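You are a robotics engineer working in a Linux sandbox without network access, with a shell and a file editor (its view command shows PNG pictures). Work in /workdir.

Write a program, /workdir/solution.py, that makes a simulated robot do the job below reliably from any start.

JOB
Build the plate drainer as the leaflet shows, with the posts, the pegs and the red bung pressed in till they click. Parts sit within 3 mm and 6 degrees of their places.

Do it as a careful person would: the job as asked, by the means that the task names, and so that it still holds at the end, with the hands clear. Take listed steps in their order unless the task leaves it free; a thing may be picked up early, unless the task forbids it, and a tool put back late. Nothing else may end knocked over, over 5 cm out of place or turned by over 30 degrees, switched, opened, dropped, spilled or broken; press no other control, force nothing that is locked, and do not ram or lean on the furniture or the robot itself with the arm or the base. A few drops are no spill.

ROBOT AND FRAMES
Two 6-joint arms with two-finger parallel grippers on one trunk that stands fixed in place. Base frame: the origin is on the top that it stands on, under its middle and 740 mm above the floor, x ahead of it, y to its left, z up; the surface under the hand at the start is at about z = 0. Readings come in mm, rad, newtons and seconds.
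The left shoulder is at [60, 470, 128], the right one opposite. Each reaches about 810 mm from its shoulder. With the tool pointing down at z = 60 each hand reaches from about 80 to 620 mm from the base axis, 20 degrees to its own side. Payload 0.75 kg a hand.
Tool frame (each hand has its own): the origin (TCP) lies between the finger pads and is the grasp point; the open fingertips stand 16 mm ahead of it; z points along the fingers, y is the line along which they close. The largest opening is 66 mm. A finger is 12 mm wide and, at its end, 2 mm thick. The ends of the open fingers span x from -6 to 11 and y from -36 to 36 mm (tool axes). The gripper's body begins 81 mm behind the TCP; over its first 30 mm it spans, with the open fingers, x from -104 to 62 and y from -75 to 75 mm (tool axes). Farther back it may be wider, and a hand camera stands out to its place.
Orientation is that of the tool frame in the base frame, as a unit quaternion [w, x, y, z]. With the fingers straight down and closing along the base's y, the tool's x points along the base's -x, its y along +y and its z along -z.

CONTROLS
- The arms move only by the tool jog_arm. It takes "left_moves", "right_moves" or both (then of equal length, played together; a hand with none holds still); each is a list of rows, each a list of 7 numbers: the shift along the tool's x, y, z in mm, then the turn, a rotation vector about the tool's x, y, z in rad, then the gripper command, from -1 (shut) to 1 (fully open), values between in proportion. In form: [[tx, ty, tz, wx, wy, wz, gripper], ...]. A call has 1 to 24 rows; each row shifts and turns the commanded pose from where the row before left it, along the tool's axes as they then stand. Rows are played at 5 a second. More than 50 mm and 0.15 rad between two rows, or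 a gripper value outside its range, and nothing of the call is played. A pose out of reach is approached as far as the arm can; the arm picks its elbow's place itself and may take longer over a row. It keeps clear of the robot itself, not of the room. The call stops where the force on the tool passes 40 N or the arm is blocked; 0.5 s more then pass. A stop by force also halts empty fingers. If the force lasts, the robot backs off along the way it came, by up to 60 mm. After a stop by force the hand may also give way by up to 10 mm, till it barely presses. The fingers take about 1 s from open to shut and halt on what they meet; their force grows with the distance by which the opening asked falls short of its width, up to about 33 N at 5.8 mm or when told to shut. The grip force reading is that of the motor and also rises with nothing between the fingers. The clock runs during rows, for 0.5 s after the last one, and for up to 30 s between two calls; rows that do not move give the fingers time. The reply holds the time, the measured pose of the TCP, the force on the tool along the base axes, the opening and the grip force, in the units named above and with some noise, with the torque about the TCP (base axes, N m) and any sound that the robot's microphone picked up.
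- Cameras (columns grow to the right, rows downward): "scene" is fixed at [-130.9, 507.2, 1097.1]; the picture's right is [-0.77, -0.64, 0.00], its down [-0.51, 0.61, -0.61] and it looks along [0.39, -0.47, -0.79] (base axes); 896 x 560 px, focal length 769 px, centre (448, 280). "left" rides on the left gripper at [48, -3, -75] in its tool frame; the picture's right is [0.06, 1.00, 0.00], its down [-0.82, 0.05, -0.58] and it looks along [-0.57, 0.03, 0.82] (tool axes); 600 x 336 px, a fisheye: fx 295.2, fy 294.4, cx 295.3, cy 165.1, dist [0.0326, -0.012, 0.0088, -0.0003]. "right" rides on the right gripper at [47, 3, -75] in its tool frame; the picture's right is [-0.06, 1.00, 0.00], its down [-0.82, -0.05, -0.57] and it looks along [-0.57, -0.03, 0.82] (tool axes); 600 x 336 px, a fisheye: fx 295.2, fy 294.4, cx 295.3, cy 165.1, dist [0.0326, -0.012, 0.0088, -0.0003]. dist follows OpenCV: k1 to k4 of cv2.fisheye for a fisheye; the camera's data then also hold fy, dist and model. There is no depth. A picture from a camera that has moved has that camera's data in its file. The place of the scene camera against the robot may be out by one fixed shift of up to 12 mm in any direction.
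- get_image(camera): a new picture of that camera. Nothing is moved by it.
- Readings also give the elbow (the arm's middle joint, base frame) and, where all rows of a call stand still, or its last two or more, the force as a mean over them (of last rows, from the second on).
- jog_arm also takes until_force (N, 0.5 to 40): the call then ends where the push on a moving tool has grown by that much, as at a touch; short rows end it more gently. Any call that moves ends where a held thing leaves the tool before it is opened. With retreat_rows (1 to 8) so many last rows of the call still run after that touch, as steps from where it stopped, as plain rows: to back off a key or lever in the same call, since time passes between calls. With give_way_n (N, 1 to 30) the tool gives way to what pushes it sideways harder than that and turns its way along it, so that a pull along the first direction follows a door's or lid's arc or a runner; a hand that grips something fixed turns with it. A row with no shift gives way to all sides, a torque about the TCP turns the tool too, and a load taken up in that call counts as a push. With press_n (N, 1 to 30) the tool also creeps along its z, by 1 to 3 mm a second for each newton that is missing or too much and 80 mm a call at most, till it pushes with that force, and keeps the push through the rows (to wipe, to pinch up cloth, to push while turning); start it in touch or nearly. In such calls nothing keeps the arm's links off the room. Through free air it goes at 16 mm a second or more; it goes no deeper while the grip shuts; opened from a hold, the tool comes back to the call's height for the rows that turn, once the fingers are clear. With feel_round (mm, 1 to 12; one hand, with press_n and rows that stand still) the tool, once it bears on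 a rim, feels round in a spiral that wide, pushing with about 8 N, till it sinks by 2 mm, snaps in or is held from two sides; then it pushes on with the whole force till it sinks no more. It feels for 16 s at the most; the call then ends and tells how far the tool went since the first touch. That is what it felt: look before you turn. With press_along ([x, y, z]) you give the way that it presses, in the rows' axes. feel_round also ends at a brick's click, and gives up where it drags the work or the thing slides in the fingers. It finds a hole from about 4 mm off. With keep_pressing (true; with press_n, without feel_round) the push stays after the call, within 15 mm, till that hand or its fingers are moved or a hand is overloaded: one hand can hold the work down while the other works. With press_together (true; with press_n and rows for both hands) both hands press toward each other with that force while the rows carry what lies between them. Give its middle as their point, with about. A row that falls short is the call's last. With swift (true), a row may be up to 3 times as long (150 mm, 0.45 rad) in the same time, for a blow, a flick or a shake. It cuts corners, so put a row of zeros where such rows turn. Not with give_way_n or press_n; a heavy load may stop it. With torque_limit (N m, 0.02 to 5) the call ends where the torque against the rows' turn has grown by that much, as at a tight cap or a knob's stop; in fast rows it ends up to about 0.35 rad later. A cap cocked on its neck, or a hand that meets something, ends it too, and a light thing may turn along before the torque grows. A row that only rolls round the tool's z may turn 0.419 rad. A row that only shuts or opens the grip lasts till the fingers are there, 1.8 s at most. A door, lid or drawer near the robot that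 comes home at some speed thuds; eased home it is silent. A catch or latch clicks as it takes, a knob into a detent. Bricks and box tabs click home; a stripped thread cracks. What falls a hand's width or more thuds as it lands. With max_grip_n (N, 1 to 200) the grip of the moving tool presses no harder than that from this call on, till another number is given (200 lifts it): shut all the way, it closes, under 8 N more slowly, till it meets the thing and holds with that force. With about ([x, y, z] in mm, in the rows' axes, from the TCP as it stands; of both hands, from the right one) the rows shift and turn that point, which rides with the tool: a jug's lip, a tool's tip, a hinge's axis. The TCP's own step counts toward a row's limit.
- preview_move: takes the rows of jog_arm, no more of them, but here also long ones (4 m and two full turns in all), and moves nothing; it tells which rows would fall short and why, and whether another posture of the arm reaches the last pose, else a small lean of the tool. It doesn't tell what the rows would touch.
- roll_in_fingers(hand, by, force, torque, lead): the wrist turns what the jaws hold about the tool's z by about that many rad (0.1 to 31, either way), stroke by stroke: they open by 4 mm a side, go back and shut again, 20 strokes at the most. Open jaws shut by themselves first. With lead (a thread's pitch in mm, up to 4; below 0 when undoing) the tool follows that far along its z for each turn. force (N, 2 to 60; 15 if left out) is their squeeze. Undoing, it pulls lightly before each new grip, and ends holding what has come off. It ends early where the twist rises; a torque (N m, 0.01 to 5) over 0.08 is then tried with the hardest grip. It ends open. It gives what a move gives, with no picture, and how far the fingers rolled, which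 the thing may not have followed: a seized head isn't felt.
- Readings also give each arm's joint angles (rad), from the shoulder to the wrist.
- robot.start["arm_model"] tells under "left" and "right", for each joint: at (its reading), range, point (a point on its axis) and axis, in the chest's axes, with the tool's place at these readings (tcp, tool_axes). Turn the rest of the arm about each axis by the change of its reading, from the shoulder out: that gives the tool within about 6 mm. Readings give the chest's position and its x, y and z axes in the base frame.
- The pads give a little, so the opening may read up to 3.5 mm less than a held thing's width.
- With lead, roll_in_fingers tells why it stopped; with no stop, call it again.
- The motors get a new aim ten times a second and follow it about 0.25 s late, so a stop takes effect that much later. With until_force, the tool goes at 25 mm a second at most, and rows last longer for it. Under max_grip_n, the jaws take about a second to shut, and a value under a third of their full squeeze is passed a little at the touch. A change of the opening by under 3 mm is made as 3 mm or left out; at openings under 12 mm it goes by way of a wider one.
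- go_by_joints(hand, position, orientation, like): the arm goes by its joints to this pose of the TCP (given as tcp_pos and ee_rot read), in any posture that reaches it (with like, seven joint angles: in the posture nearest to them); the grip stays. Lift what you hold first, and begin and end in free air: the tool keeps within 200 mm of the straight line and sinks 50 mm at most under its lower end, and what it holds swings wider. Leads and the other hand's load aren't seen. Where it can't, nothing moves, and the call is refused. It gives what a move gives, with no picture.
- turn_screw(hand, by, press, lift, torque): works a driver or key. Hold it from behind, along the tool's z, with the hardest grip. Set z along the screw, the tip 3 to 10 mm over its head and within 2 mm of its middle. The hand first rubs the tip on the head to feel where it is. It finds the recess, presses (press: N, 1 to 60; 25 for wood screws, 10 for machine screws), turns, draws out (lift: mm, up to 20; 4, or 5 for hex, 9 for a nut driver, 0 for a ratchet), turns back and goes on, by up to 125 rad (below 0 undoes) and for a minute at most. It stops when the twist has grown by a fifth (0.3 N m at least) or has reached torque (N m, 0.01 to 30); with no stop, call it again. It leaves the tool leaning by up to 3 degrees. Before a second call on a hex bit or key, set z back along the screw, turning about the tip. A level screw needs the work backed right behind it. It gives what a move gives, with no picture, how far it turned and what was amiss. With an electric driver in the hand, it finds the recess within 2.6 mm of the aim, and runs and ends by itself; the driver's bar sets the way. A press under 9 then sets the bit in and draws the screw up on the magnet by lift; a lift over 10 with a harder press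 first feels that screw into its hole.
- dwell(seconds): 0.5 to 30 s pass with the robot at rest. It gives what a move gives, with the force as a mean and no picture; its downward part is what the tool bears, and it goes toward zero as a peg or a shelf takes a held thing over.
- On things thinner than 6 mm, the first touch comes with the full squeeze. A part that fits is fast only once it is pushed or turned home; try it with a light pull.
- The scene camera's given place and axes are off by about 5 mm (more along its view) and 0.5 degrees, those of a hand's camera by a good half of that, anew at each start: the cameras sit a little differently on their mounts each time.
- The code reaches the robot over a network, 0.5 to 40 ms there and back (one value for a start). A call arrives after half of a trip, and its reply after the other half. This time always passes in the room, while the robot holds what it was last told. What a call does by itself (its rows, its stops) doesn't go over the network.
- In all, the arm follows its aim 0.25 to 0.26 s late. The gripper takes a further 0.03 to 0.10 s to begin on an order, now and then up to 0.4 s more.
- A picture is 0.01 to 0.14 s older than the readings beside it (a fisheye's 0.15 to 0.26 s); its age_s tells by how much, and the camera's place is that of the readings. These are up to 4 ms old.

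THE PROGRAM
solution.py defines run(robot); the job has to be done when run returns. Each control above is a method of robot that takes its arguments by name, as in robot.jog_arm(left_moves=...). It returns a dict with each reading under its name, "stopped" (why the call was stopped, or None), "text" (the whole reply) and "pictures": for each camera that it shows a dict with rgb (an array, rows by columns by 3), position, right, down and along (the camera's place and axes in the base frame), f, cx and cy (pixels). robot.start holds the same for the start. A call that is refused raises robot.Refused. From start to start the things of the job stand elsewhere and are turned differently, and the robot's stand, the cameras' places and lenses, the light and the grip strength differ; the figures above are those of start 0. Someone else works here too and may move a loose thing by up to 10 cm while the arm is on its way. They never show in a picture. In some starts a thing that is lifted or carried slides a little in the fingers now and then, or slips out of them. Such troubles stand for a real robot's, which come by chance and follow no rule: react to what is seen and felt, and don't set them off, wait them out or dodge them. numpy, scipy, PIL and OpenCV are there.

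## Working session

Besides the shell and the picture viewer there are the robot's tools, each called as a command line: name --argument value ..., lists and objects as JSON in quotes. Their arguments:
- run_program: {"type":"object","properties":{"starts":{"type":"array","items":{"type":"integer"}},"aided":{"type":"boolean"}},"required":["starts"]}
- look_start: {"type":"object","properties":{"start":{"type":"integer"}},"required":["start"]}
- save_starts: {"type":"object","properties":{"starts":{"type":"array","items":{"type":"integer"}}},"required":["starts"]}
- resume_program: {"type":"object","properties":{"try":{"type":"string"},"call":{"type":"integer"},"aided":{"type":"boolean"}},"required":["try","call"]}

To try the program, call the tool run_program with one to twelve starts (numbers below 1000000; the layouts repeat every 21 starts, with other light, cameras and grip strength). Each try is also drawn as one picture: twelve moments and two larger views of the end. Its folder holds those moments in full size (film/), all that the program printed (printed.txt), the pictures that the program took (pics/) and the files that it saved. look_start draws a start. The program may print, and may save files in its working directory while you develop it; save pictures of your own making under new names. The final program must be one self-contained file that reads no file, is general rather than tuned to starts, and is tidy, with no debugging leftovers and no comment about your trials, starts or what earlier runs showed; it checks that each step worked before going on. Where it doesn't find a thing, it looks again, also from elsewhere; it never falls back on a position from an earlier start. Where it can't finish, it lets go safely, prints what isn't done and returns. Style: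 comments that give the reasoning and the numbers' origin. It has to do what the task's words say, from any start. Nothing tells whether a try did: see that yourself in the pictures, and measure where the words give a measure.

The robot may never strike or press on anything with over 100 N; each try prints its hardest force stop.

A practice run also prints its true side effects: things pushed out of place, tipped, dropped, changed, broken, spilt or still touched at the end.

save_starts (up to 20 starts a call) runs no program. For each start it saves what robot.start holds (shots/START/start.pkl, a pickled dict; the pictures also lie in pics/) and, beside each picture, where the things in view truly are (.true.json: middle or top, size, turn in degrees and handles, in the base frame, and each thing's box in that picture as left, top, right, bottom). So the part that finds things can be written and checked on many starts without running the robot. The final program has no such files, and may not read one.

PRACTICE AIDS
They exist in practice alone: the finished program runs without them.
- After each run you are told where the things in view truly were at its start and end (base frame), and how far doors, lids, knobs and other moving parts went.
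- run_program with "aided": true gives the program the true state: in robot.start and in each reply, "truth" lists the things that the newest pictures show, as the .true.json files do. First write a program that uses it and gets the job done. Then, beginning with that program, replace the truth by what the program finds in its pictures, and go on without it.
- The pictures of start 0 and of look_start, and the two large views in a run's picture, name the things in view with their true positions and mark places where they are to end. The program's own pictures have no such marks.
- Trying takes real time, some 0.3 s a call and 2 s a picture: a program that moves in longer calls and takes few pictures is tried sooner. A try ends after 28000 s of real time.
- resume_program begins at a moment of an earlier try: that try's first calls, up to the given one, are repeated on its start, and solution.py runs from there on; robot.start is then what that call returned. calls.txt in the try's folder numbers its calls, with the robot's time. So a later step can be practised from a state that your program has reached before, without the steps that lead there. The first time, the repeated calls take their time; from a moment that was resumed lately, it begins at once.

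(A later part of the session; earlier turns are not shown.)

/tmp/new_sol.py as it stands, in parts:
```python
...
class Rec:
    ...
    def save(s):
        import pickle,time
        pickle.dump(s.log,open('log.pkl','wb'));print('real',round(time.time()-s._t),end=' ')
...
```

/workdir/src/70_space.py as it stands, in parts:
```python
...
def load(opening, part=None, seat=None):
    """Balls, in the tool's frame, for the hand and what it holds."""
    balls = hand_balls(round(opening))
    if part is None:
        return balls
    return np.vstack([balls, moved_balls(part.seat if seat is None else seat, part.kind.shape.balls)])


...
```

```bash
cd /workdir && python3 - <<'E'
import pickle,glob
for d in sorted(glob.glob('runs/030_start*')):
    log=pickle.load(open(d+'/log.pkl','rb'))
    print(d,[i for i,(n,k,o) in enumerate(log) if 'snap' in o.get('text','')])
E
# the bung episode of start 151
ls runs/032_start151/pics/*.png | xargs -n1 basename | sort -n | sed -n 20,90p | tr '\n' ' '; echo; sed -n 60,230p runs/032_start151/calls.txt | awk '{printf "%s:%s:%s ",$1,$2,substr($4,1,3)}'
```

```text
runs/030_start130 [88, 344, 375, 505, 538, 569, 600]
runs/030_start135 [90, 336, 421, 548, 580, 612, 643]
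runs/030_start136 [89, 331, 370, 498, 528, 559, 592]
runs/030_start137 [104, 365, 399, 525, 557, 589, 621]
runs/030_start138 [90, 330, 363, 579, 613, 646, 684]
runs/030_start139 [91, 339, 386, 518, 552, 590, 622]
runs/030_start140 [87, 329, 363, 489, 525, 557, 591]
runs/030_start141 [93, 330, 366, 494, 526, 560, 592]
runs/030_start142 [93, 348, 380, 530, 563, 596, 628]
runs/030_start143 [88, 327, 358, 484, 516, 548, 579]
runs/030_start144 [87, 427, 463, 600, 632, 669, 706]
runs/030_start145 [150, 390, 424, 562, 594, 625, 661]
046_right.png 048_right.png 052_left.png 055_right.png 058_right.png 060_right.png 062_right.png 065_right.png 069_left.png 073_right.png 075_right.png 078_right.png 080_right.png 084_left.png 086_left.png 091_right.png 093_right.png 106_left.png 107_right.png 111_left.png 112_right.png 132_left.png 133_right.png 136_left.png 137_right.png 142_right.png 144_right.png 160_left.png 161_right.png 165_right.png 170_right.png 182_left.png 183_right.png 202_right.png 213_left.png 214_right.png 228_left.png 229_right.png 233_left.png 234_right.png 238_right.png 249_left.png 250_right.png 266_left.png 267_right.png 270_left.png 271_right.png 275_right.png 287_left.png 288_right.png 303_left.png 304_right.png 308_left.png 309_right.png 313_right.png 324_left.png 325_right.png 328_left.png 329_right.png 342_left.png 343_right.png 346_left.png 347_right.png 352_right.png 364_left.png 365_right.png 368_left.png 369_right.png 382_left.png 383_right.png 386_left.png 
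60:110.6:get 61:113.0:jog 62:113.0:get 63:118.6:jog 64:118.7:get 65:122.9:jog 66:122.9:get 67:126.9:jog 68:129.4:jog 69:129.4:get 70:131.0:jog 71:131.0:get 72:134.2:jog 73:135.7:jog 74:139.1:jog 75:139.1:get 76:140.3:jog 77:140.3:get 78:141.7:jog 79:142.6:jog 80:143.6:jog 81:144.5:jog 82:145.4:jog 83:146.5:jog 84:147.8:jog 85:151.8:jog 86:156.3:jog 87:157.2:jog 88:157.2:get 89:157.2:get 90:158.9:jog 91:159.8:jog 92:159.8:get 93:159.9:get 94:161.3:jog 95:162.2:jog 96:163.1:jog 97:164.0:jog 98:164.9:jog 99:165.9:jog 100:166.8:jog 101:167.7:jog 102:168.6:jog 103:169.7:jog 104:170.8:jog 105:172.0:jog 106:173.1:jog 107:174.2:jog 108:175.3:jog 109:176.4:jog 110:177.9:jog 111:178.0:get 112:178.0:get 113:180.0:jog 114:181.6:jog 115:181.6:get 116:181.6:get 117:186.8:jog 118:187.7:jog 119:189.7:jog 120:189.7:get 121:190.9:jog 122:190.9:get 123:192.5:jog 124:193.4:jog 125:194.4:jog 126:195.3:jog 127:196.4:jog 128:197.5:jog 129:198.6:jog 130:199.7:jog 131:200.8:jog 132:202.0:jog 133:203.1:jog 134:204.1:jog 135:206.2:jog 136:208.2:jog 137:208.2:get 138:208.2:get 139:209.7:jog 140:212.0:jog 141:212.1:get 142:214.5:jog 143:219.9:jog 144:220.8:jog 145:220.8:get 146:222.2:jog 147:223.2:jog 148:224.1:jog 149:225.0:jog 150:226.1:jog 151:228.0:jog 152:233.4:jog 153:234.4:jog 154:239.2:jog 155:240.1:jog 156:240.1:get 157:240.2:get 158:242.3:jog 159:243.2:jog 160:244.1:jog 161:245.1:jog 162:246.0:jog 163:246.9:jog 164:247.8:jog 165:248.9:jog 166:250.0:jog 167:251.1:jog 168:252.4:jog 169:254.0:jog 170:255.9:jog 171:261.7:jog 172:262.6:jog 173:265.1:jog 174:265.1:get 175:266.9:jog 176:267.8:jog 177:268.7:jog 178:269.6:jog 179:270.7:jog 180:272.6:jog 181:274.2:jog 182:277.0:jog 183:277.9:jog 184:277.9:get 185:277.9:get 186:279.3:jog 187:280.2:jog 188:281.1:jog 189:282.0:jog 190:282.9:jog 191:283.8:jog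 192:284.8:jog 193:285.7:jog 194:286.6:jog 195:287.5:jog 196:288.4:jog 197:289.3:jog 198:290.2:jog 199:290.2:get 200:290.3:get 201:292.5:jog 202:294.5:jog 203:294.5:get 204:294.5:get 205:297.8:jog 206:298.7:jog 207:300.2:jog 208:300.2:get 209:301.7:jog 210:302.6:jog 211:303.5:jog 212:304.4:jog 213:305.8:jog 214:307.7:jog 215:310.1:jog 216:313.1:jog 217:314.0:jog 218:314.0:get 219:314.0:get 220:315.4:jog 221:316.4:jog 222:317.3:jog 223:318.2:jog 224:319.1:jog 225:320.0:jog 226:320.9:jog 227:321.8:jog 228:322.7:jog 229:323.6:jog 230:324.6:jog 
```

```bash
cd /workdir && python3 - <<'E'
from PIL import Image, ImageDraw
names='093_right 106_left 107_right 111_left 112_right 132_left 133_right 136_left 137_right 142_right 144_right 160_left'.split()
M=Image.new('RGB',(1800,1344))
for n,f in enumerate(names):
    im=Image.open(f'runs/032_start151/pics/{f}.png').convert('RGB'); ImageDraw.Draw(im).text((5,5),f,fill=(255,255,0))
    M.paste(im,((n%3)*600,(n//3)*336))
M.save('chk/b151.png')
E
```

```text
(no output)
```

View /workdir/chk/b151.png

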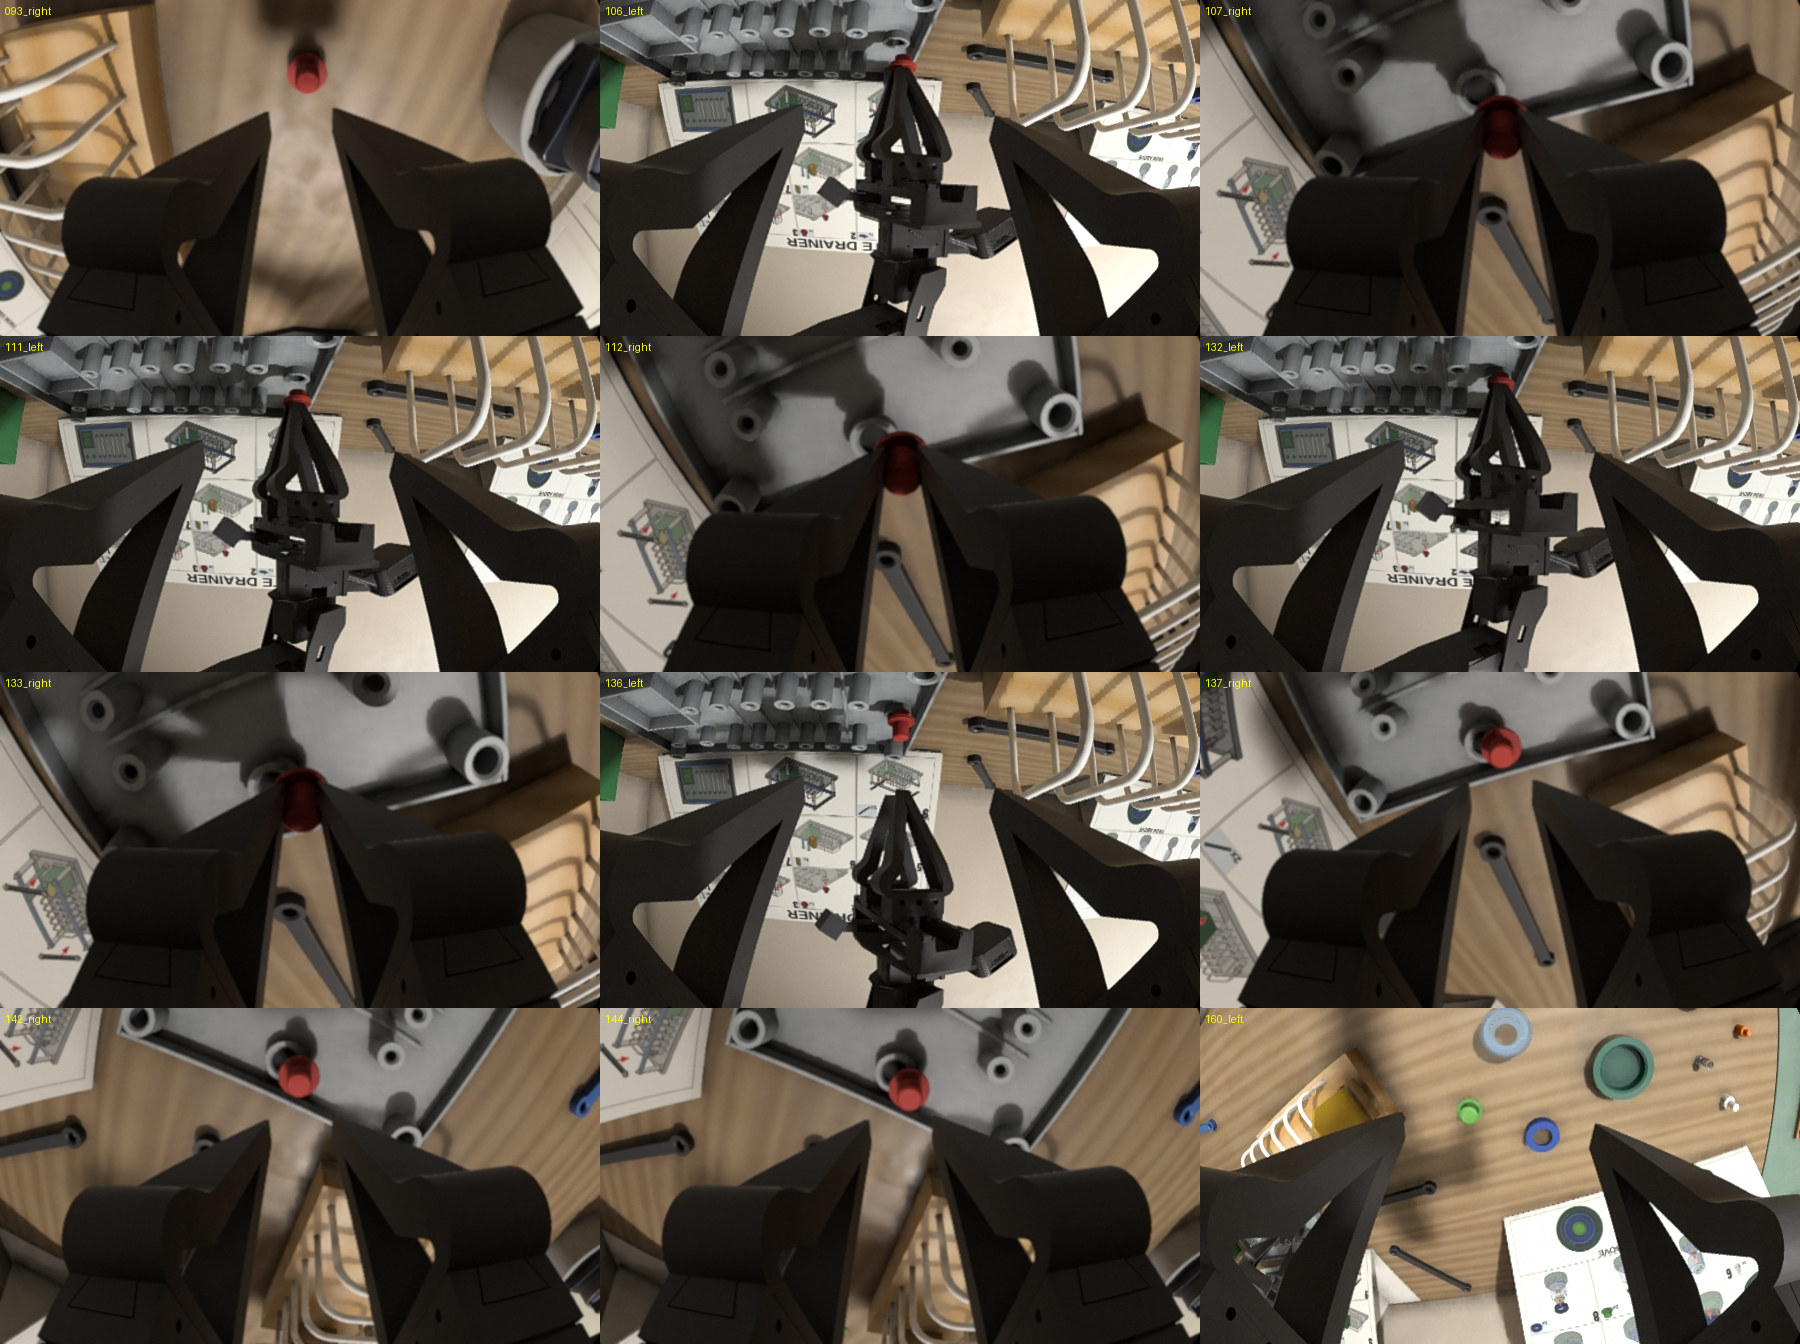

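```bash
cd /workdir && python3 - <<'E'
from PIL import Image, ImageDraw
names='161_right 165_right 170_right 182_left 183_right 202_right 213_left 214_right 228_left 229_right 233_left 234_right'.split()
M=Image.new('RGB',(1800,1344))
for n,f in enumerate(names):
    im=Image.open(f'runs/032_start151/pics/{f}.png').convert('RGB'); ImageDraw.Draw(im).text((5,5),f,fill=(255,255,0))
    M.paste(im,((n%3)*600,(n//3)*336))
M.save('chk/b151b.png')
E
```

```text
(no output)
```

View /workdir/chk/b151b.png

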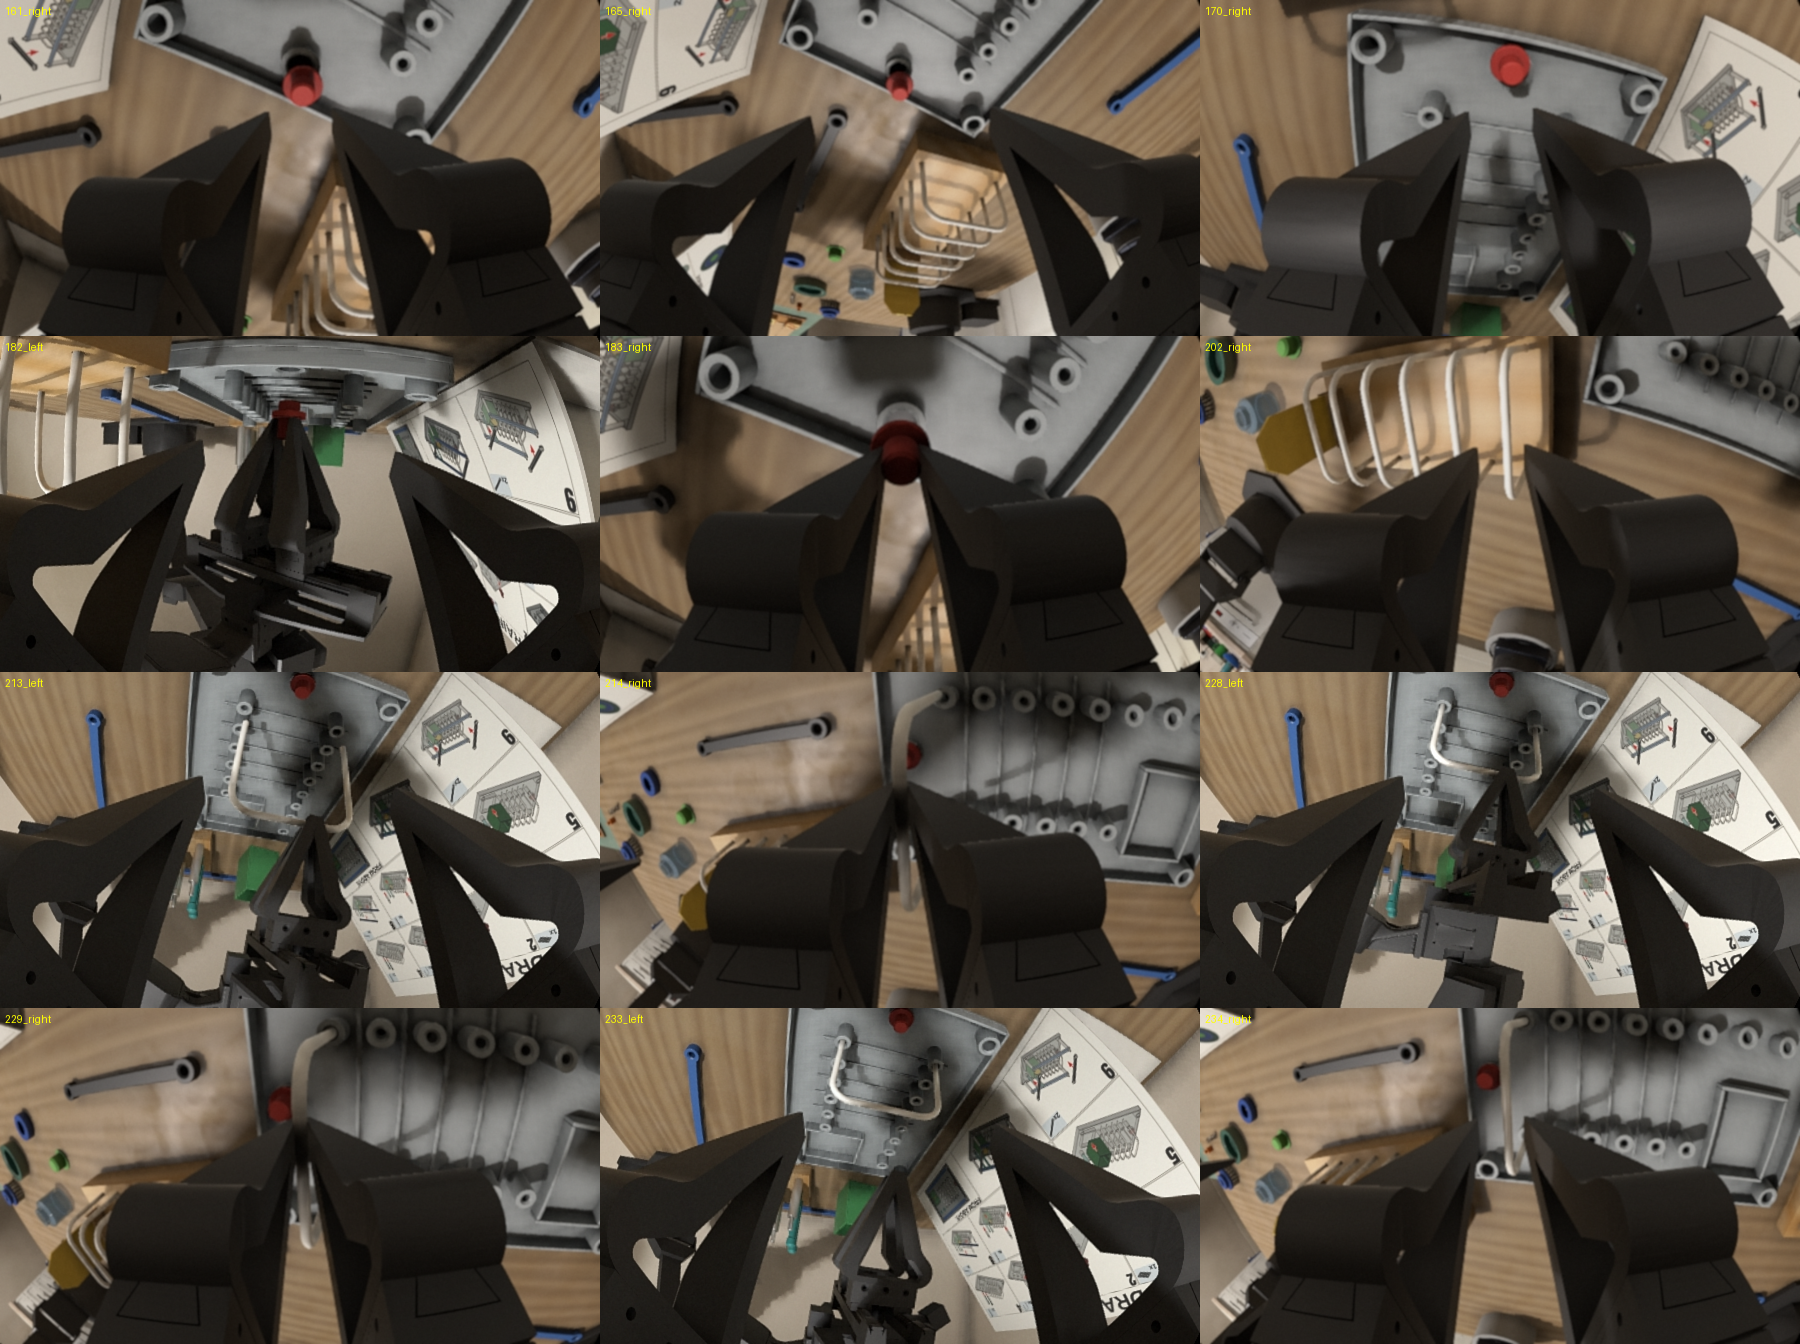

